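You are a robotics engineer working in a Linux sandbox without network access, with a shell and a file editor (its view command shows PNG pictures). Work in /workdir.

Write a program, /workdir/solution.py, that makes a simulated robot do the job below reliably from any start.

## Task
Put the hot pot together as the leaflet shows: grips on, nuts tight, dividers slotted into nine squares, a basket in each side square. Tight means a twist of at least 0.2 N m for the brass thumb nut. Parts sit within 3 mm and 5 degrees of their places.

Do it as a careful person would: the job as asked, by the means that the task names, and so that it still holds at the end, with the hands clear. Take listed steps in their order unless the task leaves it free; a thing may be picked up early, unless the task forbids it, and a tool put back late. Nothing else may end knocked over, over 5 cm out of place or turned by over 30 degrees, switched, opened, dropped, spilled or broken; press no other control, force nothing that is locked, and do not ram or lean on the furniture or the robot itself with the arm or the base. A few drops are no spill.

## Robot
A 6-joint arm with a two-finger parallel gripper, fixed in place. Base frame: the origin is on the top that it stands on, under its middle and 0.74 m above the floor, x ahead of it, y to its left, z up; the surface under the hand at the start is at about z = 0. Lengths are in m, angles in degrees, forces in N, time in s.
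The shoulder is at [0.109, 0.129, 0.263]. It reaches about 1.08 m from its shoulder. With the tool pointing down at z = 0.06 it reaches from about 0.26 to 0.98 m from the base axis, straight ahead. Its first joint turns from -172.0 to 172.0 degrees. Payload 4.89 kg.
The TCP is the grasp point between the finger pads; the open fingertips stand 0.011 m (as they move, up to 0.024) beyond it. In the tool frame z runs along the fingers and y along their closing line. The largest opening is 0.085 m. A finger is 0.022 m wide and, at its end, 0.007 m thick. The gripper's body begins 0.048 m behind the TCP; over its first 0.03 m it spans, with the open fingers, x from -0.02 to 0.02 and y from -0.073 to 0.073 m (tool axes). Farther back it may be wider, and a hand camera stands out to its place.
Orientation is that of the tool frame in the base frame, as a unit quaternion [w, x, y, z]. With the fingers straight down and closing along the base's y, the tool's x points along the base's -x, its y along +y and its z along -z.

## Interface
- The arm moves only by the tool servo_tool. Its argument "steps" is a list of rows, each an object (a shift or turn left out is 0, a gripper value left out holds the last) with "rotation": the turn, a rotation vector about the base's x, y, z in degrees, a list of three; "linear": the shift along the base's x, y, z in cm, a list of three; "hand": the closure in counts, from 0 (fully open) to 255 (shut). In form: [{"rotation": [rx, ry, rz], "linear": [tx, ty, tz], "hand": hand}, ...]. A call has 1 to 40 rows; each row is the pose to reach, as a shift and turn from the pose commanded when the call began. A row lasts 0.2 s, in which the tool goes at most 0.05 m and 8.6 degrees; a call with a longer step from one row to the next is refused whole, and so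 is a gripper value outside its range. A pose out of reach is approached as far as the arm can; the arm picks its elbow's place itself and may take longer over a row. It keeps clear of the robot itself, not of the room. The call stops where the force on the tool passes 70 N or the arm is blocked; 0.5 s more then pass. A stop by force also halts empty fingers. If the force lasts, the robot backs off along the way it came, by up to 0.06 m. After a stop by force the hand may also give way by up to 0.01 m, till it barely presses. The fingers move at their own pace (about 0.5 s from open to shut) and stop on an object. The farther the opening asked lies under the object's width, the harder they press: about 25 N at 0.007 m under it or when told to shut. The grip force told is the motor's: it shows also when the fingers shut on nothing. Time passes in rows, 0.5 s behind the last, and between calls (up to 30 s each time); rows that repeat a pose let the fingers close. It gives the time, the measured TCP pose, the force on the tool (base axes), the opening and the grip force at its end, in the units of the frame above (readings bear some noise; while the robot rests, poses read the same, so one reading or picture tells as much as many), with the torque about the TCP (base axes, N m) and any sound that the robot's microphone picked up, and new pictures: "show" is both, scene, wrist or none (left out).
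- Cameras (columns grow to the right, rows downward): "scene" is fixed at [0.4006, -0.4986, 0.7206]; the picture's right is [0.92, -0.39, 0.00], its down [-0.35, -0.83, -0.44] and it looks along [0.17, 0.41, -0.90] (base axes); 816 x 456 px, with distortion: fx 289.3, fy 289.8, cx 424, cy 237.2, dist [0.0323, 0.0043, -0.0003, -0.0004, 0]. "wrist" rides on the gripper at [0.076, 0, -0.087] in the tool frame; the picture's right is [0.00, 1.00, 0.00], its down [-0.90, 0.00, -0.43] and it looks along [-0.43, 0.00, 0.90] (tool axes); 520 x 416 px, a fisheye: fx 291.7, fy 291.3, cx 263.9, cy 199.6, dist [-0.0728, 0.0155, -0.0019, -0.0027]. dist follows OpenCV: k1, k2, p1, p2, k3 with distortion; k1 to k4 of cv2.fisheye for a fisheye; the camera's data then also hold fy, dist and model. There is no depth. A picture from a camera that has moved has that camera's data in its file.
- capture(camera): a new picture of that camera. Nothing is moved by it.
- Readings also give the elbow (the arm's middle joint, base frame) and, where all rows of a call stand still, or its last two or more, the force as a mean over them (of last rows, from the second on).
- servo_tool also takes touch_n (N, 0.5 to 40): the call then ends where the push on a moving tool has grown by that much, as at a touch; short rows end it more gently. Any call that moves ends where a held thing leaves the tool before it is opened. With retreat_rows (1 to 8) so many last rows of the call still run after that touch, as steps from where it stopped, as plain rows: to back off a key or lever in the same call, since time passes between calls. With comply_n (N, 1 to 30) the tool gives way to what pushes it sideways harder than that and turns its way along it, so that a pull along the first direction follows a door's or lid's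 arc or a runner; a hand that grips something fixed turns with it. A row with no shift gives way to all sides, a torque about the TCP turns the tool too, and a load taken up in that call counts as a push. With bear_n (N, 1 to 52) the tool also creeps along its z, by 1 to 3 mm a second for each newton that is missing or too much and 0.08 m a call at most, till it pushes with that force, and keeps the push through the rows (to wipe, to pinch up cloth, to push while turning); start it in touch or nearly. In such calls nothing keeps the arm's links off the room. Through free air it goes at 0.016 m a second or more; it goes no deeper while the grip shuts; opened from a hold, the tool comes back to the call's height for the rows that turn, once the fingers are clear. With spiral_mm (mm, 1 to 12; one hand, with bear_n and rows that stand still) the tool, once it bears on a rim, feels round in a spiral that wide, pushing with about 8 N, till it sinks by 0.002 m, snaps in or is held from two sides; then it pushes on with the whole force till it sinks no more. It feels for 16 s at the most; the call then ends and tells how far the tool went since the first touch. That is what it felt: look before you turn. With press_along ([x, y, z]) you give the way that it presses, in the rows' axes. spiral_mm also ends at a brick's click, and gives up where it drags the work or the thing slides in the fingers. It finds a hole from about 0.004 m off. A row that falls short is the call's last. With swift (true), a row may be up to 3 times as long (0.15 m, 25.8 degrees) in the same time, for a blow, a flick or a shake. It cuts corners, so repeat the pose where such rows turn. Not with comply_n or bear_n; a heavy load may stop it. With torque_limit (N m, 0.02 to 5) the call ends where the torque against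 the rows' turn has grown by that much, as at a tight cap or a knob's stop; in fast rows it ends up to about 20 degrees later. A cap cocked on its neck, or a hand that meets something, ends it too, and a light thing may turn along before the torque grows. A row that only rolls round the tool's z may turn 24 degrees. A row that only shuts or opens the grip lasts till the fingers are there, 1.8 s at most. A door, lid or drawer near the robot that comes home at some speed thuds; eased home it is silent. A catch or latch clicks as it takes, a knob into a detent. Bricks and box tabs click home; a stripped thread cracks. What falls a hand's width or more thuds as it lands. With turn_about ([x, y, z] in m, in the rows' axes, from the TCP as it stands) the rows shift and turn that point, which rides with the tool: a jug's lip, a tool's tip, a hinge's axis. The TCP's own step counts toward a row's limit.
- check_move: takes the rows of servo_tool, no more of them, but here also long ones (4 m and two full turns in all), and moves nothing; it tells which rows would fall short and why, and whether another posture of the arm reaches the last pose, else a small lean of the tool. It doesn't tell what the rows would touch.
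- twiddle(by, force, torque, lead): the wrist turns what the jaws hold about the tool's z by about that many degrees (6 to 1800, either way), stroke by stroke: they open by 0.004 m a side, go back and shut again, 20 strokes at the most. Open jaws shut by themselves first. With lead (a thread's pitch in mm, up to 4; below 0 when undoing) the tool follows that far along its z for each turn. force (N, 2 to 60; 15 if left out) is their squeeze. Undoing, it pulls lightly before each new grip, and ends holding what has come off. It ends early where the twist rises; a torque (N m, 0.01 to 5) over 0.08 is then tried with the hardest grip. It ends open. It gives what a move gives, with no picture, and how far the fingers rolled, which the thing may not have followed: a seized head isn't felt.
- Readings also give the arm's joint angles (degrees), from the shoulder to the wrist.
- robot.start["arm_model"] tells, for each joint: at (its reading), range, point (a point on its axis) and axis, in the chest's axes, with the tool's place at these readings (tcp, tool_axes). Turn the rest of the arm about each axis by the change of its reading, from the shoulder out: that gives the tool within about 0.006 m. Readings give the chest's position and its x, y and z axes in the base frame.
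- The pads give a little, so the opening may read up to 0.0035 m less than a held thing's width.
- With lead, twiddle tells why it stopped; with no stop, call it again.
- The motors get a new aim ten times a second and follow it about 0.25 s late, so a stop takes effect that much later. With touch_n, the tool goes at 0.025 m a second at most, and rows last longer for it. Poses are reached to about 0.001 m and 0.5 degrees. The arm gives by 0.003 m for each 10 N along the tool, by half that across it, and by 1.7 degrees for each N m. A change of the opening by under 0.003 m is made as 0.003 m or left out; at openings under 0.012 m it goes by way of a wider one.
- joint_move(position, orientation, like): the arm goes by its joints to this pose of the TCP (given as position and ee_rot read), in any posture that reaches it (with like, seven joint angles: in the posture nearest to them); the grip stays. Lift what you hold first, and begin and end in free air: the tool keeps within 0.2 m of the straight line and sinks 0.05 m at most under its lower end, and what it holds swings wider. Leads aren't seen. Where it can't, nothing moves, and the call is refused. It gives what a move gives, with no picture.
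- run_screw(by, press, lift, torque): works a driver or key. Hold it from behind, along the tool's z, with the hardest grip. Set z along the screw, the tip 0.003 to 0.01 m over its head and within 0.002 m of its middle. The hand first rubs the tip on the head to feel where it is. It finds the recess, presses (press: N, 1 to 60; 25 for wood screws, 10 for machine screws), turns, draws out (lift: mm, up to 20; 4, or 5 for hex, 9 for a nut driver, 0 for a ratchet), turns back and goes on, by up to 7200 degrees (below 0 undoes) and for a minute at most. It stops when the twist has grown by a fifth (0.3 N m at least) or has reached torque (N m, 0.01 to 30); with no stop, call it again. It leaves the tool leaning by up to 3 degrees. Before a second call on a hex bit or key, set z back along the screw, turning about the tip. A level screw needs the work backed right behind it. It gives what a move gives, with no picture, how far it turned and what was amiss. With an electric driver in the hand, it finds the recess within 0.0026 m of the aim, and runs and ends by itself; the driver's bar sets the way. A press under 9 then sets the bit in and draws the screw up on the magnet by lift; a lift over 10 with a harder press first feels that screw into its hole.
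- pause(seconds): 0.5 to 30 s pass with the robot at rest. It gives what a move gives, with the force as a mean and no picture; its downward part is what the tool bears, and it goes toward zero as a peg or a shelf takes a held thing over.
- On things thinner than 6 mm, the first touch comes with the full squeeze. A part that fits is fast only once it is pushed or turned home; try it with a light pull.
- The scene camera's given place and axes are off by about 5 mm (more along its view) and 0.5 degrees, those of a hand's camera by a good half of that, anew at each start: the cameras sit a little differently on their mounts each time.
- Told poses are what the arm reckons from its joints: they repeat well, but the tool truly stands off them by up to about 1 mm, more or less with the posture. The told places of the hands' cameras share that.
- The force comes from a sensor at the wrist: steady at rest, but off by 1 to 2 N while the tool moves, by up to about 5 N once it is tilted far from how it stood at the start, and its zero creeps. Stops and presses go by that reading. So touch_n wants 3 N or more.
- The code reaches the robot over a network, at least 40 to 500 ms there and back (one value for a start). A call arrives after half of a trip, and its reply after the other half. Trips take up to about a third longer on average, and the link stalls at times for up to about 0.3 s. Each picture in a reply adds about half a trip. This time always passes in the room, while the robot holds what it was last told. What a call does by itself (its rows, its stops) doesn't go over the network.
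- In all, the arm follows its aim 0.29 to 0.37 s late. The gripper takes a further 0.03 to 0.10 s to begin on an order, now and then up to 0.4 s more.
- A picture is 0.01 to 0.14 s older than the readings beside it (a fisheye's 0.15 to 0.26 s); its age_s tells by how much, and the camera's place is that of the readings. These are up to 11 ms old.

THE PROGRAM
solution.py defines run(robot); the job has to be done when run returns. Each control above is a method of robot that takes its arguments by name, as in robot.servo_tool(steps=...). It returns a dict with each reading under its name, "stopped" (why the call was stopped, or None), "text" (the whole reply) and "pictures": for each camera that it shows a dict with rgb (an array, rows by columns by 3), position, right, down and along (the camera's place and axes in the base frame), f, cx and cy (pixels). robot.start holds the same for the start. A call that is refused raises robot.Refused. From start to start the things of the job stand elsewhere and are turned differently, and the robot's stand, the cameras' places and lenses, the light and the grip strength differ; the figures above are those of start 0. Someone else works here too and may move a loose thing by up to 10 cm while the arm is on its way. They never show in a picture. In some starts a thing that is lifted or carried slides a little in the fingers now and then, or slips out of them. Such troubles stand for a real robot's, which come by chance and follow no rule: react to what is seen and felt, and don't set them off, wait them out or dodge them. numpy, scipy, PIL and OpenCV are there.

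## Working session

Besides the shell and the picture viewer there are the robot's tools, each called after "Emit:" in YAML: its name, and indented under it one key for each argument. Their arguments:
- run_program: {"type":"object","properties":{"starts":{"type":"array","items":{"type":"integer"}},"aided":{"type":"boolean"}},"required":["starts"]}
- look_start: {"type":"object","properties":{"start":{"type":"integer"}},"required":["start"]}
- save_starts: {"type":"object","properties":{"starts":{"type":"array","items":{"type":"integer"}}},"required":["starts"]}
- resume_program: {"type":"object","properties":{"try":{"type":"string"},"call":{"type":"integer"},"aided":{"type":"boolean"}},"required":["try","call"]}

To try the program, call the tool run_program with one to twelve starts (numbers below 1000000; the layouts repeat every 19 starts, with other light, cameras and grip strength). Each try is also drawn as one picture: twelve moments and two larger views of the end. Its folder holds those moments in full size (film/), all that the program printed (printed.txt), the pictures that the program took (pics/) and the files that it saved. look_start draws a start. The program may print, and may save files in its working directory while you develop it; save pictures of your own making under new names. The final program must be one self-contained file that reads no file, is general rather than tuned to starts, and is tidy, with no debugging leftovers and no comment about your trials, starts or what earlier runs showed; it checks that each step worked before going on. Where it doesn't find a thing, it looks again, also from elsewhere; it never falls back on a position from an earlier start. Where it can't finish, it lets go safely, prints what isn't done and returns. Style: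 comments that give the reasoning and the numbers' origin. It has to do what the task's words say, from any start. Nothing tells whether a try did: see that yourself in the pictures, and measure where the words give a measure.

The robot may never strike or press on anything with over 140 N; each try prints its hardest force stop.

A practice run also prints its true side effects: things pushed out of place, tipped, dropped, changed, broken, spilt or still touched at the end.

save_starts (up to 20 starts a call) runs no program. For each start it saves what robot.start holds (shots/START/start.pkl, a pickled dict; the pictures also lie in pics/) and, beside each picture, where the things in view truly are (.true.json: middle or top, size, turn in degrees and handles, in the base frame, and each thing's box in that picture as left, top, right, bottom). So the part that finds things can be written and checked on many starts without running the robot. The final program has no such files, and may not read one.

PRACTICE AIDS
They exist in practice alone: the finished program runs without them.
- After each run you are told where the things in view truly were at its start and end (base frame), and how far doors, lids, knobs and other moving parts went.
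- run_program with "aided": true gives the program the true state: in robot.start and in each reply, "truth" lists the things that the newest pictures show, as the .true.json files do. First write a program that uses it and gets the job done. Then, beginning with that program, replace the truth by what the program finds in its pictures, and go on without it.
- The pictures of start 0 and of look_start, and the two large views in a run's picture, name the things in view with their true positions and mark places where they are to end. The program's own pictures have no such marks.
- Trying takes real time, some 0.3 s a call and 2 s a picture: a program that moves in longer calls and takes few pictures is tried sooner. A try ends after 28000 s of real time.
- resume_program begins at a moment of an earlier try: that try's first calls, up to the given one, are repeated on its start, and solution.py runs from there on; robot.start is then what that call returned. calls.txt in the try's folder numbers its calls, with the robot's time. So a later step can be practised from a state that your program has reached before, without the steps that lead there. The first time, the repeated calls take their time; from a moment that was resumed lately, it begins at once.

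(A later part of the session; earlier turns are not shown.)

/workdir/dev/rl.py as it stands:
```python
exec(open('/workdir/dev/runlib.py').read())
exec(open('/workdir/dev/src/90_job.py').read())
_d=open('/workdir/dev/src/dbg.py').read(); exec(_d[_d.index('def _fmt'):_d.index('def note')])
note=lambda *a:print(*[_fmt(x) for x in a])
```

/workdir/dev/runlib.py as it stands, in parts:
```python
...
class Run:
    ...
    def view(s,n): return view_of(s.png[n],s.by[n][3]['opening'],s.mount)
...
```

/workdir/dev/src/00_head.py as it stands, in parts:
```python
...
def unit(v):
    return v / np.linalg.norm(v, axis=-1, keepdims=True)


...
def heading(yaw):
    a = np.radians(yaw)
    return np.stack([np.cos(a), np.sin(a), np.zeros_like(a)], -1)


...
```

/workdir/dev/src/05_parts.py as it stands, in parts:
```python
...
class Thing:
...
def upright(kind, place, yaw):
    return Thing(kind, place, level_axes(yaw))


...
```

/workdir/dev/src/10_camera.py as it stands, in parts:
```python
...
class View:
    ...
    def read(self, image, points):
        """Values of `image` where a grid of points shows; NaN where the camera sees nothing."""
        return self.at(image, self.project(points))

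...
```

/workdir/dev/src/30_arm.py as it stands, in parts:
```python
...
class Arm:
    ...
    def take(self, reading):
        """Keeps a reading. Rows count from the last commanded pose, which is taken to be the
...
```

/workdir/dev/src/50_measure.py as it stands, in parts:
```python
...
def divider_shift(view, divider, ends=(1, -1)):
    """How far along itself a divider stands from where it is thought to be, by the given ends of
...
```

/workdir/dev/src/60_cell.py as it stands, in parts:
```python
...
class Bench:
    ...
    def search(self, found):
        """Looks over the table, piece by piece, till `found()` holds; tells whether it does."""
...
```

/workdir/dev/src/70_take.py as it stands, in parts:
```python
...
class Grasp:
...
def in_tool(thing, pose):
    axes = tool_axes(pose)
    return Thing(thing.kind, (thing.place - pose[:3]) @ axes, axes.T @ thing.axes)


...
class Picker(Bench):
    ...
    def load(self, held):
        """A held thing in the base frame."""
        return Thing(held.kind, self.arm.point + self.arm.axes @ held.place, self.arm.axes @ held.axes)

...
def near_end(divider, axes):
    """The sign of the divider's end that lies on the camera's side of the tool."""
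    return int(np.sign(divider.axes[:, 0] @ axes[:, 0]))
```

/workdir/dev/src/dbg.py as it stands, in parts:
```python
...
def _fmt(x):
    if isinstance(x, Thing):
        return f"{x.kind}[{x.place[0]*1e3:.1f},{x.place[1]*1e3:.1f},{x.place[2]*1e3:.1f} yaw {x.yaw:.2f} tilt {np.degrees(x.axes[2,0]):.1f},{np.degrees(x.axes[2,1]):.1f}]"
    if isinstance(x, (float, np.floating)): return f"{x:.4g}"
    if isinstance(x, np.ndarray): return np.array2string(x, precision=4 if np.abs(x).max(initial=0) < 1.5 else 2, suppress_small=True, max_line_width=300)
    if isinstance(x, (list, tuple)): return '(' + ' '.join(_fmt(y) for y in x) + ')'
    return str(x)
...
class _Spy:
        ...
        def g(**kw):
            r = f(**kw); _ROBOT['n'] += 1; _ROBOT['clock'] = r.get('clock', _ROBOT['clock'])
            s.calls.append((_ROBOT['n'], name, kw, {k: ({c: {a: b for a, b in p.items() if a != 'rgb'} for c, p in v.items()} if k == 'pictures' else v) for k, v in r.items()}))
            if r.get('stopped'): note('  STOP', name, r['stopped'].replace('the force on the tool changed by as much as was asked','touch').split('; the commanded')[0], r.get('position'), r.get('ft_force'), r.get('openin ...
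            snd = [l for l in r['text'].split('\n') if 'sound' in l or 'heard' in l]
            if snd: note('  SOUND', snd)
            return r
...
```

View /workdir/v/a.png

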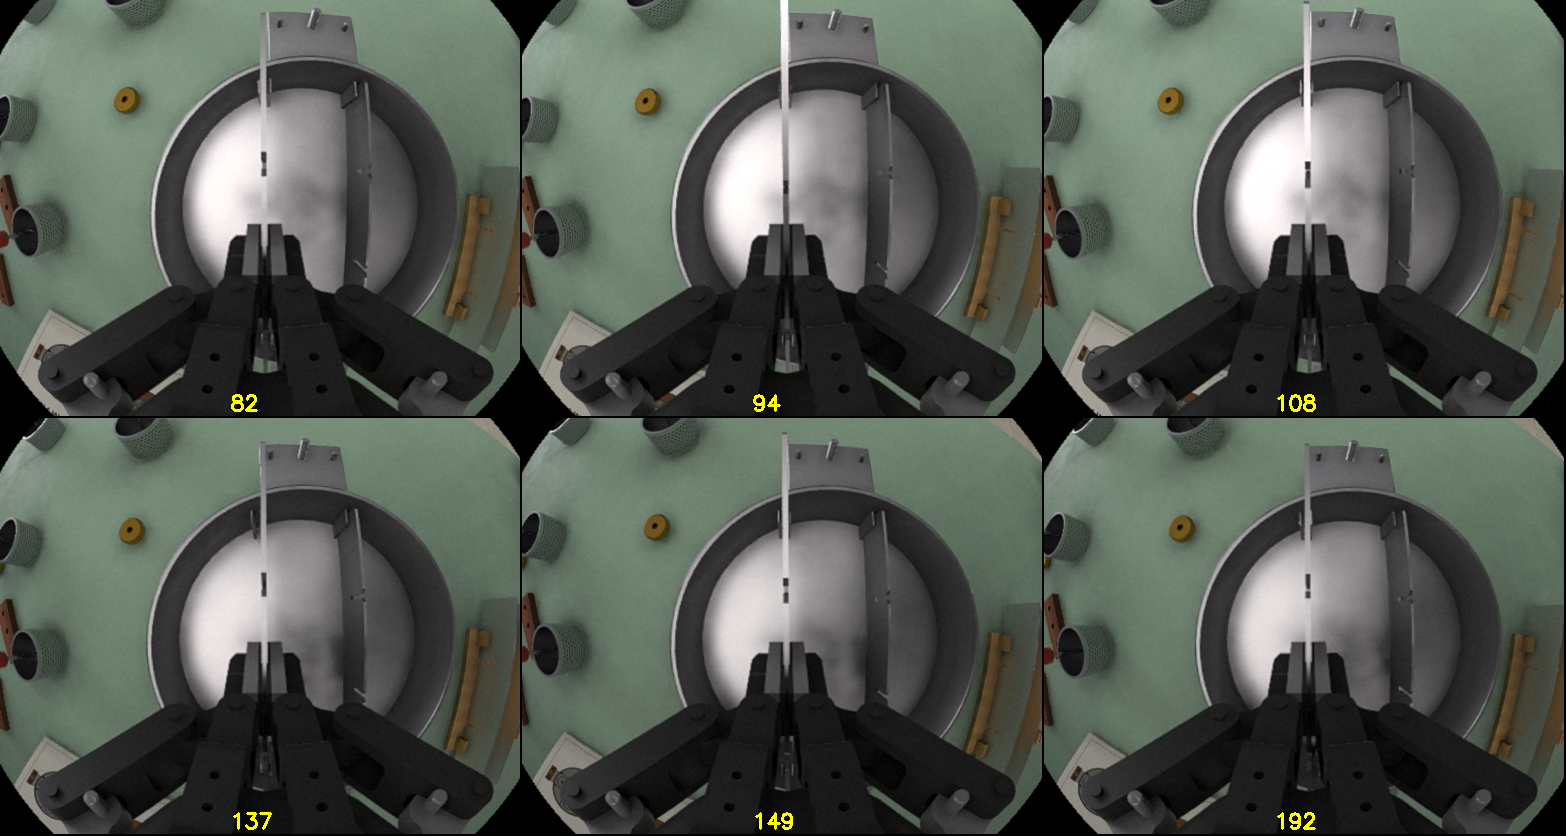

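```bash
cd /workdir/dev; cat src/50_measure.py | sed -n '/def divider_shift/,$p'; cat > /tmp/d4.py <<'E'
exec(open('/workdir/dev/rl.py').read())
rows=[]
for d in sorted(glob.glob('/workdir/runs/*_start*')):
    b=os.path.basename(d)
    if int(b[:3])<14 or not os.path.exists(d+'/log.txt') or not os.path.exists(d+'/calls.pkl'): continue
    L=open(d+'/log.txt').read().split('\n'); hv=None; by=None
    for i,l in enumerate(L):
        m=re.match(r'\[(\d+) \S+\] hover (\S+) (\S+)$',l)
        if m: hv=(float(m[2]),float(m[3]),int(m[1]))
        m=re.match(r'\[(\d+) \S+\] grasp divider\[(\S+),(\S+),10.0 yaw (\S+) .*\] (\d+) (\S+)',l)
        if m and hv:
            lows=[]; potn=None
            for k in L[i+1:i+25]:
                if 'TROUBLE' in k or 'slid rack' in k and not lows and False: break
                q=re.match(r'\[(\d+) \S+\] pot ',k)
                if q and lows: break
                if q: potn=int(q[1])
                q=re.search(r'lowered (\S+)',k)
                if q: lows.append(float(q[1]))
                if 'aside' in k or 'spiral' in k: break
            if not lows or potn is None: continue
            by=by or {c[0]:c for c in pickle.load(open(d+'/calls.pkl','rb'))}
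            r=by[potn][3]; T=r.get('truth',[]); e=np.nan
            w,x,y,z=r['ee_rot']; ax=Rotation.from_quat([x,y,z,w]).as_matrix(); fwd=unit(ax[:,0]*[1,1,0])
            held=[t for t in T if t['name']=='divider' and t['centre'][2]>0.09]; pot=[t for t in T if t['name']=='hot pot']
            if held and pot: e=1e3*(np.array(held[0]['centre'])-pot[0]['centre'])@fwd
            s=np.sign(heading(float(m[4]))@unit(Rotation.from_quat(np.roll(by[hv[2]][3]['ee_rot'],-1)).as_matrix()[:,0]*[1,1,0]))
            rows.append((b,potn,hv[0]*s,hv[1],float(m[6]),e,lows))
pickle.dump(rows,open('/tmp/rows.pkl','wb'))
h=np.array([r[2] for r in rows]); e=np.array([r[5] for r in rows]); ok=np.isfinite(e)
print(len(rows),'hover mean/sd',h.mean(),h.std(),np.percentile(h,[1,5,50,95,99])); print('truth n',ok.sum(),e[ok].mean(),e[ok].std(),np.polyfit(h[ok],e[ok],1),np.corrcoef(h[ok],e[ok])[0,1])
for r in rows:
    if r[6][-1]>18 or abs(r[2])>1.4 or abs(r[5])>1.5: print(*[_fmt(x) for x in r])
E
python3 /tmp/d4.py
```

```text
def divider_shift(view, divider, ends=(1, -1)):
    """How far along itself a divider stands from where it is thought to be, by the given ends of
    its top edge, and how plainly (0 to 1) they show. The edge differs from both its sides."""
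    shifts = np.arange(-0.034, 0.0341, 0.00025)
    step = np.repeat([1.0, -1.0], 16) / 16             # 4 mm of edge, then 4 mm without
    scores = []
    for end in ends:
        band = top_edge(view, divider, end * DIVIDER_HALF + shifts)
        band = np.stack([band.mean(-1), 3.0 * band @ NOT_GREEN], -1)
        contrast = np.minimum(*[np.linalg.norm(band[7:14] - side, axis=-1) for side in (band[:7], band[14:])])
        shows = ramp(contrast.max(0), 12.0, 36.0)
        scores.append(np.nan_to_num(np.correlate(shows, end * step, "valid")))
    score = (np.mean(scores, 0) + np.min(scores, 0)) / 2
    best = score.argmax()
    return shifts[best + 15] + 0.000125, score[best]


def slots_up(view, divider, ends=(1, -1)):
    """Whether the top edge is broken at the slots towards these ends. An open slot shows the wooden
    rack, and has under half of the steel's blue; a mere reflection seldom takes a quarter."""
    def dip(end):
        along = end * SLOT_X + np.arange(-0.012, 0.0121, 0.0005)
        blue = np.convolve(np.nan_to_num(top_edge(view, divider, along)[6:15, :, 2]).max(0), np.ones(3) / 3, "valid")
        return 1.0 - blue[13:-13].min() / max(1.0, min(blue[:8].mean(), blue[-8:].mean()))

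    note('dip', [dip(end) for end in ends])  #DBG
    return np.mean([dip(end) for end in ends]) > 0.3

Traceback (most recent call last):
  File "/tmp/d4.py", line 19, in <module>
    if q: lows.append(float(q[1]))
                      ~~~~~^^^^^^
ValueError: could not convert string to float: '[-0.6547'
```

```bash
cd /workdir/dev; sed -i "s/q=re.search(r'lowered (\\\\S+)',k)/q=re.search(r'lowered ([-\\\\d.e]+) ',k)/" /tmp/d4.py; python3 /tmp/d4.py
```

```text
152 hover mean/sd 0.09868421052631579 0.5389117741124314 [-0.9975 -0.625   0.125   0.875   1.62  ]
truth n 100 -16.431586465540484 26.816158792846867 [  5.7631 -17.1952] 0.11559802308193902
018_start1 149 1.125 0.7947 -20 -59.23 (41.81 0.007676)
018_start1 173 0.625 0.944 -20 -60.64 (42.7 -0.004444)
018_start1 198 -0.125 0.9505 -20 -60.41 (-0.1964)
018_start1 222 -0.125 0.9592 -20 -60.64 (0.005236)
018_start12 138 -0.125 0.9122 -20 -59.87 (-0.1036)
018_start12 162 -0.125 0.8483 -20 -61.13 (-0.2824)
018_start12 186 0.125 0.966 -20 -61.4 (-0.09572)
018_start2 143 0.375 0.8893 -20 -58.79 (-0.01555)
018_start2 167 0.125 0.8711 -20 -59.55 (-0.0746)
018_start2 191 0.375 0.9208 -20 -60.96 (-0.1909)
018_start2 215 -0.125 0.9695 -20 -60.3 (-0.09789)
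018_start5 157 -0.875 0.9472 -20 -62.6 (60.91 0.2089)
018_start6 155 -0.125 0.8379 -20 -61.39 (0.09723)
018_start6 179 0.625 0.9477 -20 -60.62 (0.0841)
018_start6 203 0.625 0.9601 -20 -60.2 (0.12)
018_start6 230 -0.125 0.9572 -20 -60.21 (-0.00124)
018_start7 151 -0.625 0.9627 -20 -61.68 (-0.2965)
018_start7 175 -0.625 0.9565 -20 -60.41 (-0.2082)
018_start7 199 0.125 0.9613 -20 -60.41 (-0.002054)
018_start7 249 0.125 0.95 -20 -60.08 (-0.001653)
018_start8 148 -0.375 0.9253 -20 -61.17 (0.01204)
018_start8 172 0.125 0.8677 -20 -61.07 (-0.1145)
018_start8 196 0.375 0.9053 -20 -59.66 (-0.1101)
018_start8 223 0.125 0.9537 -20 -60.3 (0.01858)
018_start9 167 -0.625 0.9732 -20 -61.07 (-0.627)
018_start9 191 0.125 0.9256 -20 -58.9 (-0.199)
018_start9 215 0.125 0.952 -20 -60.96 (6.092 6.092)
019_start13 221 0.625 0.9418 -20 0.6684 (57.89 57.89)
020_start14 236 -0.125 0.9541 -20 0.3993 (46.11 46.11)
021_start46 66 -0.375 0.9336 -20 -1.862 (-0.1158)
021_start49 44 0.625 0.9611 -20 1.289 (43.18 40.88)
023_start38 366 0.125 0.9632 -20 -0.06119 (28.78 28.48)
024_start57 244 -0.375 0.9677 -20 nan (43.01 40.81)
024_start57 289 0.125 0.9669 -20 nan (28.42 28.32)
024_start57 417 -0.875 0.9703 -20 nan (28.71 28.71)
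024_start62 189 0.625 0.9555 -20 nan (47.2 48.6)
024_start62 219 0.375 0.9603 -20 nan (44.02 44.52)
024_start65 225 -0.375 0.9657 -20 nan (46 45.8)
041_start16 267 0.125 0.9318 -20 nan (55.69 50.79 31.29)
041_start16 267 1.375 0.8523 -20 nan (55.69 50.79 31.29)
045_start10 110 -1.625 0.8463 -20 -1.652 (-0.203)
045_start11 82 1.875 0.9746 -20 1.357 (56.38 50.78 30.58)
045_start12 111 0.375 0.9631 -20 -1.587 (-0.3936)
045_start13 49 2.125 0.8767 -20 0.7551 (-0.4911)
```

```bash
cd /workdir/dev; cat > /tmp/d5.py <<'E'
import pickle,numpy as np
rows=[r for r in pickle.load(open('/tmp/rows.pkl','rb')) if int(r[0][:3])>=19]
h=np.array([r[2] for r in rows]); e=np.array([r[5] for r in rows]); ok=np.isfinite(e)&(abs(e)<5)
print(len(rows),ok.sum(),'e',e[ok].mean(),e[ok].std(),'h',h[ok].mean(),h[ok].std(),np.polyfit(h[ok],e[ok],1),np.corrcoef(h[ok],e[ok])[0,1])
for k in (0,0.3,0.5,0.7,1): print(k,(e-k*h)[ok].std())
print('first-try failures',sum(r[6][-1]>18 for r in rows),'of',len(rows))
E
python3 /tmp/d5.py; grep -E "^\[(2[5-9][0-9]|3[0-4][0-9]) " ../runs/041_start16/log.txt | grep -v "spot\|STOP" | cut -c1-150 | head -70
```

```text
125 73 e -0.13034548312385655 0.7944873940867219 h 0.1660958904109589 0.5673986823897565 [ 0.55654753 -0.22278574] 0.3974692806231566
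0 0.7944873940867219
0.3 0.7434242157189705
0.5 0.7297396255502601
0.7 0.7335636160970033
1 0.7712329448503696
first-try failures 13 of 125
[255 900.8] rack rack[289.7,806.0,0.0 yaw -182.50 tilt 0.0,0.0]
[255 900.8] divider divider[288.4,788.0,10.0 yaw -182.50 tilt 0.0,0.0] 0.646
[255 900.8] divider divider[287.1,752.0,10.0 yaw -182.50 tilt 0.0,0.0] 0.5448
[255 900.8] divider divider[291.6,827.9,10.0 yaw -182.50 tilt 0.0,0.0] 0.3236
[255 900.8] divider divider[291.1,867.9,10.0 yaw -182.50 tilt 0.0,0.0] 0.7407
[255 900.8] dip (0.05141 -0.042)
[255 900.8] dip (-0.008926 -0.04625)
[255 900.8] dip (0.6509 0.5526)
[255 900.8] dip (0.4926 0.4654)
[258 908.4] hover 1.375 0.8523
[258 908.4] dip (0.6954)
[264 920.1] shut 0.002 0.0019 18.3 [  0.3    0.83   0.07  -2.26 -20.16   0.29] (-1 0.3 -0.6)
[264 920.1] grasp divider[291.6,827.9,10.0 yaw -182.50 tilt 0.0,0.0] 180 -20
[267 926.1] pot pot with two grips[204.5,554.4,0.2 yaw 9.73 tilt 0.0,-0.0] 0.9732 [-0.5178  0.1626  0.2045]
[272 936.0] lowered 55.69 (-0.7 0.3 -2)
[273 937.7] lowered 50.79 (-0.9 0.6 -1.9)
[274 940.8] lowered 31.29 (-0.8 0 0.3)
[277 946.0] pot pot with two grips[204.8,554.5,-0.0 yaw 9.69 tilt -0.0,0.0] 1 [ 0.3113  0.1049 -0.0188]
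[279 949.6] pot pot with two grips[204.7,554.6,0.3 yaw 9.69 tilt 0.0,-0.0] 0.9823 [-0.1533  0.1404  0.2569]
[284 961.6] lowered 31.59 (-0.7 0 0.2)
[285 962.8] lowered 31.59 (-0.6 -0.4 0.6)
[286 983.2] spiral [-1.38 -0.96 -2.01] [-3.77 -4.39  0.11]
[288 986.0] lowered -2.009 (-0.4 0 0.6)
[288 986.0] aside 7.835
[291 991.4] pot pot with two grips[202.9,560.3,0.1 yaw 9.52 tilt -0.0,-0.0] 1 [-1.77  5.65  0.06]
[293 995.0] pot pot with two grips[202.5,560.3,0.2 yaw 9.42 tilt 0.0,-0.0] 1.009 [-0.4223  0.0555  0.2461]
[298 1005.4] lowered 49.39 (-1 0.3 -1.6)
[299 1007.6] lowered 39.09 (0 0 -0.6)
[300 1009.0] lowered 38.99 (0 -0.1 -0.9)
[301 1020.8] spiral [ 0.84 -1.88 -2.81] [-2.1  -7.04  0.73]
[303 1023.6] lowered -2.709 (-0.5 -0.1 0)
[303 1023.6] aside 5.404
[304 1025.6] TROUBLE the divider does not go into its place
[304 1025.6] == divider True None
[310 1040.7] lowered -3.609 (-0.4 0.7 0.8)
[310 1040.7] set down [  0.55   0.13   0.05 -59.98 -19.78  -0.42] -3.609
[317 1051.0] shut 0.002 0.0019 18.9 [  0.56   0.13   0.06 -60.11 -25.1   -0.02] (-0.4 0.6 0)
[317 1051.0] grasp divider[552.5,131.0,0.0 yaw -240.12 tilt 0.0,0.0] 180 -25
[318 1052.1] anew 1.875 0.9658
[319 1054.1] == divider False None
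[321 1060.0] pot pot with two grips[203.4,563.6,0.2 yaw 8.75 tilt 0.0,-0.0] 1 [0.95 3.27 0.18]
[323 1063.8] pot pot with two grips[203.4,563.5,0.0 yaw 8.72 tilt -0.0,0.0] 1 [0.99 3.22 0.01]
[325 1067.6] pot pot with two grips[203.3,563.7,0.2 yaw 8.58 tilt 0.0,-0.0] 0.982 [-0.1821  0.114   0.2237]
[330 1082.2] lowered -0.2086 (-0.9 -0.2 0.7)
[330 1082.2] aside 0.9401
[335 1094.5] lowered -0.5396 (-0.3 -0.5 0.9)
[336 1096.2] == divider False None
[342 1109.5] pot pot with two grips[203.4,563.7,-0.1 yaw 8.65 tilt -0.0,0.0] 0.9971 [ 0.0885  0.0234 -0.0542]
[345 1114.8] rack rack[289.4,807.9,0.0 yaw -182.50 tilt 0.0,0.0]
[345 1114.8] divider divider[288.3,752.0,10.0 yaw -182.50 tilt 0.0,0.0] 0.5072
[345 1114.8] divider divider[289.5,787.9,10.0 yaw -182.50 tilt 0.0,0.0] 0.4574
[345 1114.8] divider divider[292.3,867.9,10.0 yaw -182.50 tilt 0.0,0.0] 0.5691
[345 1114.8] dip (-0.03852 0.02323)
[345 1114.8] dip (-0.03045 0.04671)
[345 1114.8] dip (0.459 0.5559)
[348 1122.6] hover -0.875 0.9347
[348 1122.6] dip (0.6826)
```

```bash
cd /workdir/dev; sed -n '/^def top_edge/,/^def divider_shift/p' src/50_measure.py; cat > /tmp/d6.py <<'E'
exec(open('/workdir/dev/rl.py').read())
note=lambda *a:None
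out=[]
for d in sorted(glob.glob('/workdir/runs/*_start*')):
    b=os.path.basename(d)
    if int(b[:3])<19 or not os.path.exists(d+'/log.txt') or not os.path.exists(d+'/calls.pkl'): continue
    txt=open(d+'/log.txt').read(); L=txt.split('\n'); r=None; hv=0
    m=re.search(r'bias \[([^\]]+)\]',txt)
    if not m or 'grasp divider' not in txt: continue
    bias=np.array(m[1].split(),float)*1e-3; r=Run(b)
    def arm(n):
        a=r.arm(n); a.bias=bias; a.take(a.reading); return a
    for i,l in enumerate(L):
        m=re.match(r'\[(\d+) \S+\] hover (\S+) (\S+)$',l)
        if m: hv=float(m[2])
        m=re.match(r'\[(\d+) \S+\] grasp divider\[(\S+),(\S+),10.0 yaw (\S+) .*\] (\d+) (\S+)',l)
        if not m: continue
        th=upright('divider',[float(m[2])/1e3,float(m[3])/1e3,0.01],float(m[4])); g=Grasp(th,int(m[5]),float(m[6]),0.002,0.016,0)
        h=in_tool(th,arm(int(m[1])).pose); held=Thing('divider',h.place*[1,0,1],in_tool(th,g.pose).axes)
        att=0
        for q in range(i+1,min(len(L)-2,i+60)):
            k=L[q]
            if 'TROUBLE' in k or '==' in k: break
            p=re.match(r'\[(\d+) \S+\] pot ',k)
            if p and ('STOP' in L[q+1] or 'lowered' in L[q+1]) and int(p[1]) in r.png:
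                n=int(p[1]); a=arm(n); load=Thing('divider',a.point+a.axes@held.place,a.axes@held.axes); s=near_end(load,a.axes)
                sh,pl=divider_shift(r.view(n),load,(s,)); lows=[]
                for kk in L[q+1:q+9]:
                    if 'lowered' in kk: lows.append(float(kk.split('lowered')[1].split()[0]))
                    elif 'STOP' not in kk: break
                T=r.by[n][3].get('truth',[]); hd=[t for t in T if t['name']=='divider' and t['centre'][2]>0.09]; pot=[t for t in T if t['name']=='hot pot']
                e=1e3*(np.array(hd[0]['centre'])-pot[0]['centre'])@unit(a.axes[:,0]*[1,1,0]) if hd and pot else np.nan
                out.append((b,n,att,sh*s*1e3,pl,hv*s,e,hd[0]['centre'][2] if hd else np.nan,hd[0]['tilt'] if hd else np.nan,lows)); att+=1
pickle.dump(out,open('/tmp/o6.pkl','wb'))
A=np.array([o[2:9] for o in out],float); f=A[:,0]==0
print(f.sum(),'shift pct',np.percentile(A[f,1],[1,5,25,50,75,95,99]),'plain',np.percentile(A[f,2],[1,5,25,50]))
ok=f&np.isfinite(A[:,4])&(abs(A[:,1])<3); print('corr e',np.corrcoef(A[ok,1],A[ok,4])[0,1],np.polyfit(A[ok,1],A[ok,4],1),'corr hover',np.corrcoef(A[ok,1],A[ok,3])[0,1])
for o in out:
    if o[2] or o[9][-1]>18 or abs(o[3])>1.5 or o[4]<0.5: print(*[_fmt(x) for x in o])
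E
python3 /tmp/d6.py
```

```text
def top_edge(view, divider, along):
    """Colours across a divider's top edge, 5 mm to either side, at these places along it. The
    band lies at the foot of the 3 mm chamfers, where the divider has its full length."""
    x, y = np.meshgrid(along, np.arange(-0.005, 0.0051, 0.0005))
    points = divider.point(np.stack([x, y, np.full_like(x, DIVIDER_HEIGHT - 0.003)], -1))
    return np.stack([view.read(view.rgb[..., channel], points) for channel in range(3)], -1)


def divider_shift(view, divider, ends=(1, -1)):
125 shift pct [-8.775 -2.575 -0.125  0.625  1.625  6.525 11.315] plain [0.2859 0.489  0.6773 0.8742]
corr e 0.15161191851565822 [ 0.0996 -0.2909] corr hover 0.4588818128164582
019_start13 221 0 2.625 0.8844 0.625 0.6684 0.116 0 (57.89 57.89)
019_start13 233 1 1.625 0.8817 0.625 -15.02 0.197 20 (57.49 57.49)
019_start13 247 2 1.125 0.8622 0.625 -15.03 0.197 20 (57.49 57.49)
019_start13 261 3 2.375 0.8062 0.625 -13.04 0.197 21 (57.49 57.49)
020_start14 236 0 -0.125 0.9286 -0.125 0.3993 0.117 0 (46.11 46.11)
020_start14 249 1 -0.625 0.7921 -0.125 -14.14 0.196 21 (-0.2943 -0.4396)
020_start14 277 0 -9.375 0.6592 -0.625 -0.9615 0.116 180 (0.2113 -0.5396)
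020_start14 303 0 -6.875 0.6766 0.625 0.1128 0.116 180 (0.2955 -0.5396)
021_start44 43 0 3.875 0.9199 0.375 0.9551 0.117 1 (-0.3196)
021_start44 65 1 3.625 0.8019 0.375 1.014 0.116 0 (0.004717)
021_start44 87 2 -1.625 0.9601 0.375 0.2666 0.113 180 (3.886 3.886)
021_start44 65 0 2.875 0.7922 1.375 1.014 0.116 0 (0.004717)
021_start44 87 1 -2.375 0.9606 1.375 0.2666 0.113 180 (3.886 3.886)
021_start44 87 0 -1.875 0.9594 0.375 0.2666 0.113 180 (3.886 3.886)
021_start46 44 0 4.125 0.8942 0.875 -1.363 0.116 0 (-0.2955)
021_start46 66 1 2.625 0.7514 0.875 -1.862 0.116 0 (-0.1158)
021_start46 66 0 2.875 0.7336 -0.375 -1.862 0.116 0 (-0.1158)
021_start49 44 0 5.875 0.6936 0.625 1.289 0.117 1 (43.18 40.88)
021_start49 70 1 1.375 0.6401 0.625 0.594 0.117 0 (0.1172)
021_start49 92 2 1.375 0.8294 0.625 -1.179 0.117 180 (-0.3007)
021_start49 114 3 2.375 0.9738 0.625 -0.6838 0.116 180 (-0.2844)
021_start49 92 1 0.625 0.8296 -0.125 -1.179 0.117 180 (-0.3007)
021_start49 114 2 1.625 0.9763 -0.125 -0.6838 0.116 180 (-0.2844)
021_start49 114 1 1.375 0.9693 0.625 -0.6838 0.116 180 (-0.2844)
021_start49 114 0 1.625 0.9709 0.625 -0.6838 0.116 180 (-0.2844)
021_start52 43 0 4.375 0.8199 -0.125 0.3385 0.116 0 (0.1009)
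021_start52 65 1 5.125 0.6719 -0.125 -0.6576 0.117 0 (-0.003605)
021_start52 87 2 -0.375 0.5884 -0.125 0.2352 0.117 180 (-0.004875)
021_start52 65 0 5.625 0.6773 0.375 -0.6576 0.117 0 (-0.003605)
021_start52 87 1 -0.125 0.587 0.375 0.2352 0.117 180 (-0.004875)
021_start55 59 1 3.375 0.8184 -0.375 -0.1 0.116 0 (0.2051)
021_start55 59 0 3.875 0.8281 0.375 -0.1 0.116 0 (0.2051)
022_start38 244 0 1.625 0.8823 -0.125 -0.2189 0.116 0 (0.5005 -0.2396)
022_start38 296 0 -1.375 0.4737 -0.625 -1.009 0.116 179 (0.02011 -0.3396)
022_start40 229 0 3.625 0.6384 0.125 0.7342 0.117 0 (-0.4164 -0.1396)
022_start40 255 0 3.375 0.6379 -0.125 0.7351 0.117 0 (0.1939 -0.2396)
022_start7 230 0 11.12 0.6351 0.125 -0.9653 0.114 0 (2.488 2.488 -0.5396)
022_start9 245 0 -2.625 0.5768 0.125 0.07938 0.111 1 (4.797 4.797 -0.5396)
023_start16 210 0 7.125 0.6041 -0.125 0.9908 0.116 0 (0.09627 -0.3396)
023_start16 210 0 6.625 0.5842 0.375 0.9908 0.116 0 (0.09627 -0.3396)
023_start38 366 0 -0.125 0.9279 0.125 -0.06119 0.117 180 (28.78 28.48)
023_start38 378 1 3.625 0.9171 0.125 -14.99 0.196 164 (30.48 30.48)
023_start38 389 2 -0.625 0.7806 0.125 -19 0.193 163 (30.08 29.98)
023_start38 403 3 2.625 0.7851 0.125 -21.02 0.193 164 (56.98 29.68 29.58)
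024_start57 244 0 0.625 0.816 -0.375 nan nan nan (43.01 40.81)
024_start57 256 1 -8.125 0.983 -0.375 nan nan nan (50.01 46.21 36.11)
024_start57 289 0 -0.375 0.4782 0.125 nan nan nan (28.42 28.32)
024_start57 301 1 -7.625 0.8972 0.125 nan nan nan (54.72 54.32)
024_start57 315 2 -8.625 0.6832 0.125 nan nan nan (55.62 55.62)
024_start57 329 3 -8.875 0.8885 0.125 nan nan nan (37.62 37.52)
024_start57 417 0 -2.375 0.4908 -0.875 nan nan nan (28.71 28.71)
024_start57 424 1 -0.625 0.829 -0.875 nan nan nan (28.51 28.51)
024_start57 435 2 -1.125 0.8521 -0.875 nan nan nan (28.21 28.11)
024_start57 446 3 -1.875 0.7902 -0.875 nan nan nan (57.91 51.21 38.21)
024_start58 181 0 -2.125 0.5222 0.625 nan nan nan (6.287 6.287 -0.5396)
024_start58 206 0 2.375 0.827 0.875 nan nan nan (0.01392 -0.6396)
024_start59 192 0 9.125 0.7549 -0.625 nan nan nan (-0.1767 -0.5396)
024_start59 244 0 1.625 0.9467 0.375 nan nan nan (-0.1014 -0.1396)
024_start60 230 0 -30.12 0 -0.875 nan nan nan (0.09711 -0.3396)
024_start62 189 0 0.375 0.6677 0.625 nan nan nan (47.2 48.6)
024_start62 219 0 0.625 0.8649 0.375 nan nan nan (44.02 44.52)
024_start64 189 0 -0.375 0.4061 -1.125 nan nan nan (-0.5174 -0.7396)
024_start64 215 0 11.62 0.9321 0.125 nan nan nan (-0.4963 -0.7396)
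024_start65 225 0 -0.625 0.6836 -0.375 nan nan nan (46 45.8)
041_start16 267 0 2.125 0.9315 0.125 nan nan nan (55.69 50.79 31.29)
041_start16 279 1 -30.12 0 0.125 nan nan nan (31.59 31.59)
041_start16 293 2 6.375 0.7985 0.125 nan nan nan (49.39 39.09 38.99)
041_start16 267 0 2.625 0.9432 1.375 nan nan nan (55.69 50.79 31.29)
041_start16 279 1 -30.12 0 1.375 nan nan nan (31.59 31.59)
041_start16 293 2 6.625 0.787 1.375 nan nan nan (49.39 39.09 38.99)
041_start38 199 0 -5.125 0.8557 -0.625 nan nan nan (9.407 9.407)
041_start38 232 0 5.875 0.282 -0.625 nan nan nan (5.899 5.899)
041_start38 265 0 -2.375 0.9323 0.125 nan nan nan (4.98 4.98)
041_start57 237 0 1.625 0.8613 0.625 nan nan nan (-0.09935)
041_start57 269 0 2.125 0.7704 0.375 nan nan nan (0.01254)
041_start61 195 0 2.875 0.8526 0.375 nan nan nan (-0.1021)
041_start61 227 0 8.375 0.4885 0.125 nan nan nan (3.498 3.398)
041_start66 289 0 0.375 0.2982 0.375 nan nan nan (-0.2887)
044_start0 253 0 -3.625 0.9554 -0.375 0.1842 0.109 179 (6.904 6.904)
045_start10 78 0 2.625 0.732 -0.375 -0.7043 0.116 0 (-0.0942)
045_start11 49 0 3.375 0.9294 -0.125 -0.04815 0.117 0 (-0.2196)
045_start11 82 0 2.625 0.9461 1.875 1.357 0.117 0 (56.38 50.78 30.58)
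045_start11 94 1 30.12 0 1.875 4.114 0.118 20 (30.38 30.38)
045_start11 108 2 5.375 0.008544 1.875 1.619 0.119 7 (37.68 37.58)
045_start12 79 0 4.125 0.8662 0.625 0.09716 0.117 0 (-0.1947)
045_start13 49 0 2.875 0.8759 2.125 0.7551 0.117 0 (-0.4911)
045_start13 82 0 1.625 0.7138 0.625 -0.5068 0.117 0 (-0.3996)
045_start13 147 0 1.625 0.9794 0.625 -0.4347 0.117 180 (-0.3957)
045_start14 94 0 3.125 0.6739 0.125 0.157 0.117 0 (43.22 0.01556)
045_start14 159 0 -6.125 0.6034 -0.625 0.2965 0.116 180 (0.2173)
045_start15 46 0 -1.625 0.9022 -0.125 0 0.113 0 (3.198 3.198)
045_start15 79 0 6.125 0.8432 0.125 -0.07181 0.117 0 (-0.1104)
045_start15 181 0 11.37 0.7005 0.625 0.7603 0.109 179 (7.297 7.297)
```

```bash
cd /workdir/runs; for d in 019* 02[0-4]* 041* 044* 045*; do [ -f $d/log.txt ] || continue; awk -v d=$d '/grasp (divider|grip|nut|basket)/{k=$4; sub(/\[.*/,"",k); s=""} /lowered/{s=s" "$4} /spiral/{s=s" SP("$4$5","$6")"; sp=1} /aside/{s=s" a"$4} /pot pot/{if(s!="")s=s" |"} /TROUBLE|== /{ if(sp||s~/\| [0-9-]/) print d,k,s,($3=="TROUBLE"?"FAIL":""); sp=0; s=""}' $d/log.txt; done | cut -c1-230
```

```text
019_start13 divider  57.89 57.89 SP([-0.4-2.2,44.89]) 45.09 | 57.49 57.49 SP([-0.79-1.63,44.09]) 44.09 | 57.49 57.49 SP([0.12,-2.37) 44.59 | 57.49 57.49 SP([-0.04-2.72,44.49]) 45.19 FAIL
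019_start13 divider  57.19 57.19 SP([1.31,-2.27) 44.39 | 57.09 57.09 SP([-8.59-4.49,46.89]) 46.59 | 56.39 56.29 SP([-0.231.74,42.89]) 42.89 | 56.49 56.29 SP([1.69,-2.79) 42.89 FAIL
019_start14 nut  12.56 12.56 FAIL
019_start16 nut  -1.24 
020_start13 grip  25.9 25.9 SP([-1.2.68,-0.) -0.004915 FAIL
020_start13 grip  14.29 14.29 SP([1.29,0.77) 13.69 | 14.09 13.89 SP([-3.580.34,12.79]) 12.39 | 14.6 14.5 SP([2.54,0.61) 14.1 FAIL
020_start13 grip  15.87 15.87 SP([-1.241.94,15.27]) 15.27 | 15.27 15.27 SP([0.65,2.52) 14.97 | 15.07 15.27 SP([1.84,1.37) 15.07 FAIL
020_start14 divider  46.11 46.11 SP([1.05,1.38) 27.01 26.01 | -0.2943 -0.4396 
021_start49 grip  FAIL
023_start38 divider  28.78 28.48 SP([0.39,-1.2) 26.08 | 30.48 30.48 SP([-1.70.58,30.08]) 30.18 | 30.08 29.98 SP([1.92,1.6) 29.38 | 56.98 29.68 29.58 SP([1.55,1.94) 29.28 FAIL
023_start38 divider  27.09 26.69 SP([1.66,1.56) 25.19 | 25.69 25.59 SP([1.13,1.15) 24.99 | 24.79 24.79 SP([2.45,-0.96) 23.89 | 57.59 57.49 SP([-0.7-5.99,50.69]) 50.59 FAIL
023_start38 divider  27.79 27.39 SP([1.03,3.9) 26.19 | 26.09 26.09 SP([-0.611.87,25.79]) 25.69 | 25.99 25.89 SP([2.83,1.34) 25.09 | 37.99 35.19 SP([-0.61-0.5,29.49]) 29.59 FAIL
023_start38 divider  27.99 27.79 SP([2.38,1.57) 26.19 | 31.39 31.39 SP([2.43,2.1) 30.79 | 30.99 30.99 SP([-0.133.42,30.59]) 30.59 | 30.39 30.39 SP([2.24,-1.04) 30.39 FAIL
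023_start38 divider  57.89 54.09 53.89 SP([-0.86-8.58,42.69]) 42.59 | 49.79 49.19 SP([-0.48-2.32,45.09]) 44.09 | 45.09 45.19 SP([0.35,-3.09) 43.59 | 44.79 44.79 SP([-0.32-3.36,42.19]) 42.39 FAIL
023_start38 divider  28.3 28.3 SP([-1.260.33,26.2) 26.3 | 62.5 60.4 SP([-2.13-2.56,42.9) 43.8 | 60.8 60.3 SP([-1.38-6.32,51.6) 51.6 | 57.4 56.7 SP([0.9,-2.6) 52.9 FAIL
023_start38 divider  28.8 27.8 SP([4.06,-1.71) 26.3 | 26.4 26.4 SP([-1.412.51,25.6) 25.3 | 25.6 25.6 SP([1.75,1.32) 25.7 | 25.9 25.8 SP([0.74,-3.15) 24.7 FAIL
023_start38 divider  28.19 28.19 SP([0.,1.72) 26.29 | 26.49 26.49 SP([0.27,1.36) 25.89 | 25.49 25.49 SP([-1.321.11,24.79]) 24.89 | 25.69 25.69 SP([0.09,1.39) 25.19 FAIL
023_start38 divider  27.79 27.59 SP([-1.56-0.71,25.89]) 25.89 | 26.09 26.09 SP([0.92,1.31) 25.69 | 26.49 26.39 SP([1.84,0.57) 25.79 | 25.59 25.49 SP([1.47,7.52) 25.09 FAIL
024_start57 divider  43.01 40.81 SP([4.69,5.38) 32.51 | 50.01 46.21 36.11 SP([-1.555.01,-3.99]) -4.094 -0.4396 
024_start57 divider  28.42 28.32 SP([-1.441.92,24.42]) 24.42 | 54.72 54.32 SP([-1.652.29,24.52]) 24.42 | 55.62 55.62 SP([-2.094.54,40.42]) 39.92 | 37.62 37.52 SP([-1.15-0.37,35.52]) 35.62 FAIL
024_start57 divider  55.6 55.7 SP([-0.641.74,27.8) 27.6 | 55.1 54.9 SP([-1.62.1,25.9]) 25.7 | 53.2 51.4 SP([0.67,-3.28) -0.6024 -0.3396 
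024_start57 divider  28.71 28.71 | 28.51 28.51 | 28.21 28.11 | 57.91 51.21 38.21 FAIL
024_start57 divider  28.2 27.8 | 27.7 27.5 | 27.4 27.4 | 27.3 27.3 FAIL
024_start57 divider  28.17 27.67 | 27.27 27.27 | 27.37 27.17 | 27.07 27.07 FAIL
024_start57 divider  28.41 28.61 | 27.91 27.41 | 27.51 27.51 | 27.11 27.01 FAIL
024_start57 divider  28.01 28.01 | 27.81 27.51 | 27.51 27.01 | 26.71 26.71 FAIL
024_start57 divider  28.19 27.89 | 27.89 27.89 | 27.79 27.39 | 27.69 27.59 FAIL
024_start57 divider  28.2 28.1 | 28.5 28.1 | 27.6 27.6 | 27.2 27.1 FAIL
024_start57 divider  28.4 28 | 27.9 27.4 | 27.4 27 | 27 27 FAIL
024_start57 divider  28.11 27.81 | 27.11 27.11 | 27.71 27.31 | 27.31 26.81 FAIL
024_start58 nut  -0.4396 
024_start62 divider  47.2 48.6 SP([0.52,-0.59) 3.104 -0.2396 
024_start62 divider  44.02 44.52 SP([-0.2289-1.4082,-0.6809]) -0.6809 -0.1396 
024_start65 nut  -0.1396 
024_start65 divider  46 45.8 SP([-2.3-2.02,0.1) 0.1975 -0.1396 
041_start16 nut  -0.4396 
041_start16 divider  55.69 50.79 31.29 | | 31.59 31.59 SP([-1.38-0.96,-2.01]) -2.009 a7.835 | | 49.39 39.09 38.99 SP([0.84,-1.88) -2.709 a5.404 FAIL
041_start38 nut  -0.4396 
044_start1 divider  44.11 43.71 | | 5.807 5.807 a0.3345 -0.2396 
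045_start11 divider  56.38 50.78 30.58 | | 30.38 30.38 SP([-4.51-1.03,-2.32]) -2.32 a9.368 | | 37.68 37.58 SP([-4.83-0.32,-3.92]) -4.32 a6.927 FAIL
045_start11 divider  45.22 35.62 35.32 | | 42.22 42.22 SP([-2.59-2.86,-0.38]) -0.3752 a5.175 | | 33.62 33.62 SP([-3.092.09,31.62]) 31.72 FAIL
```

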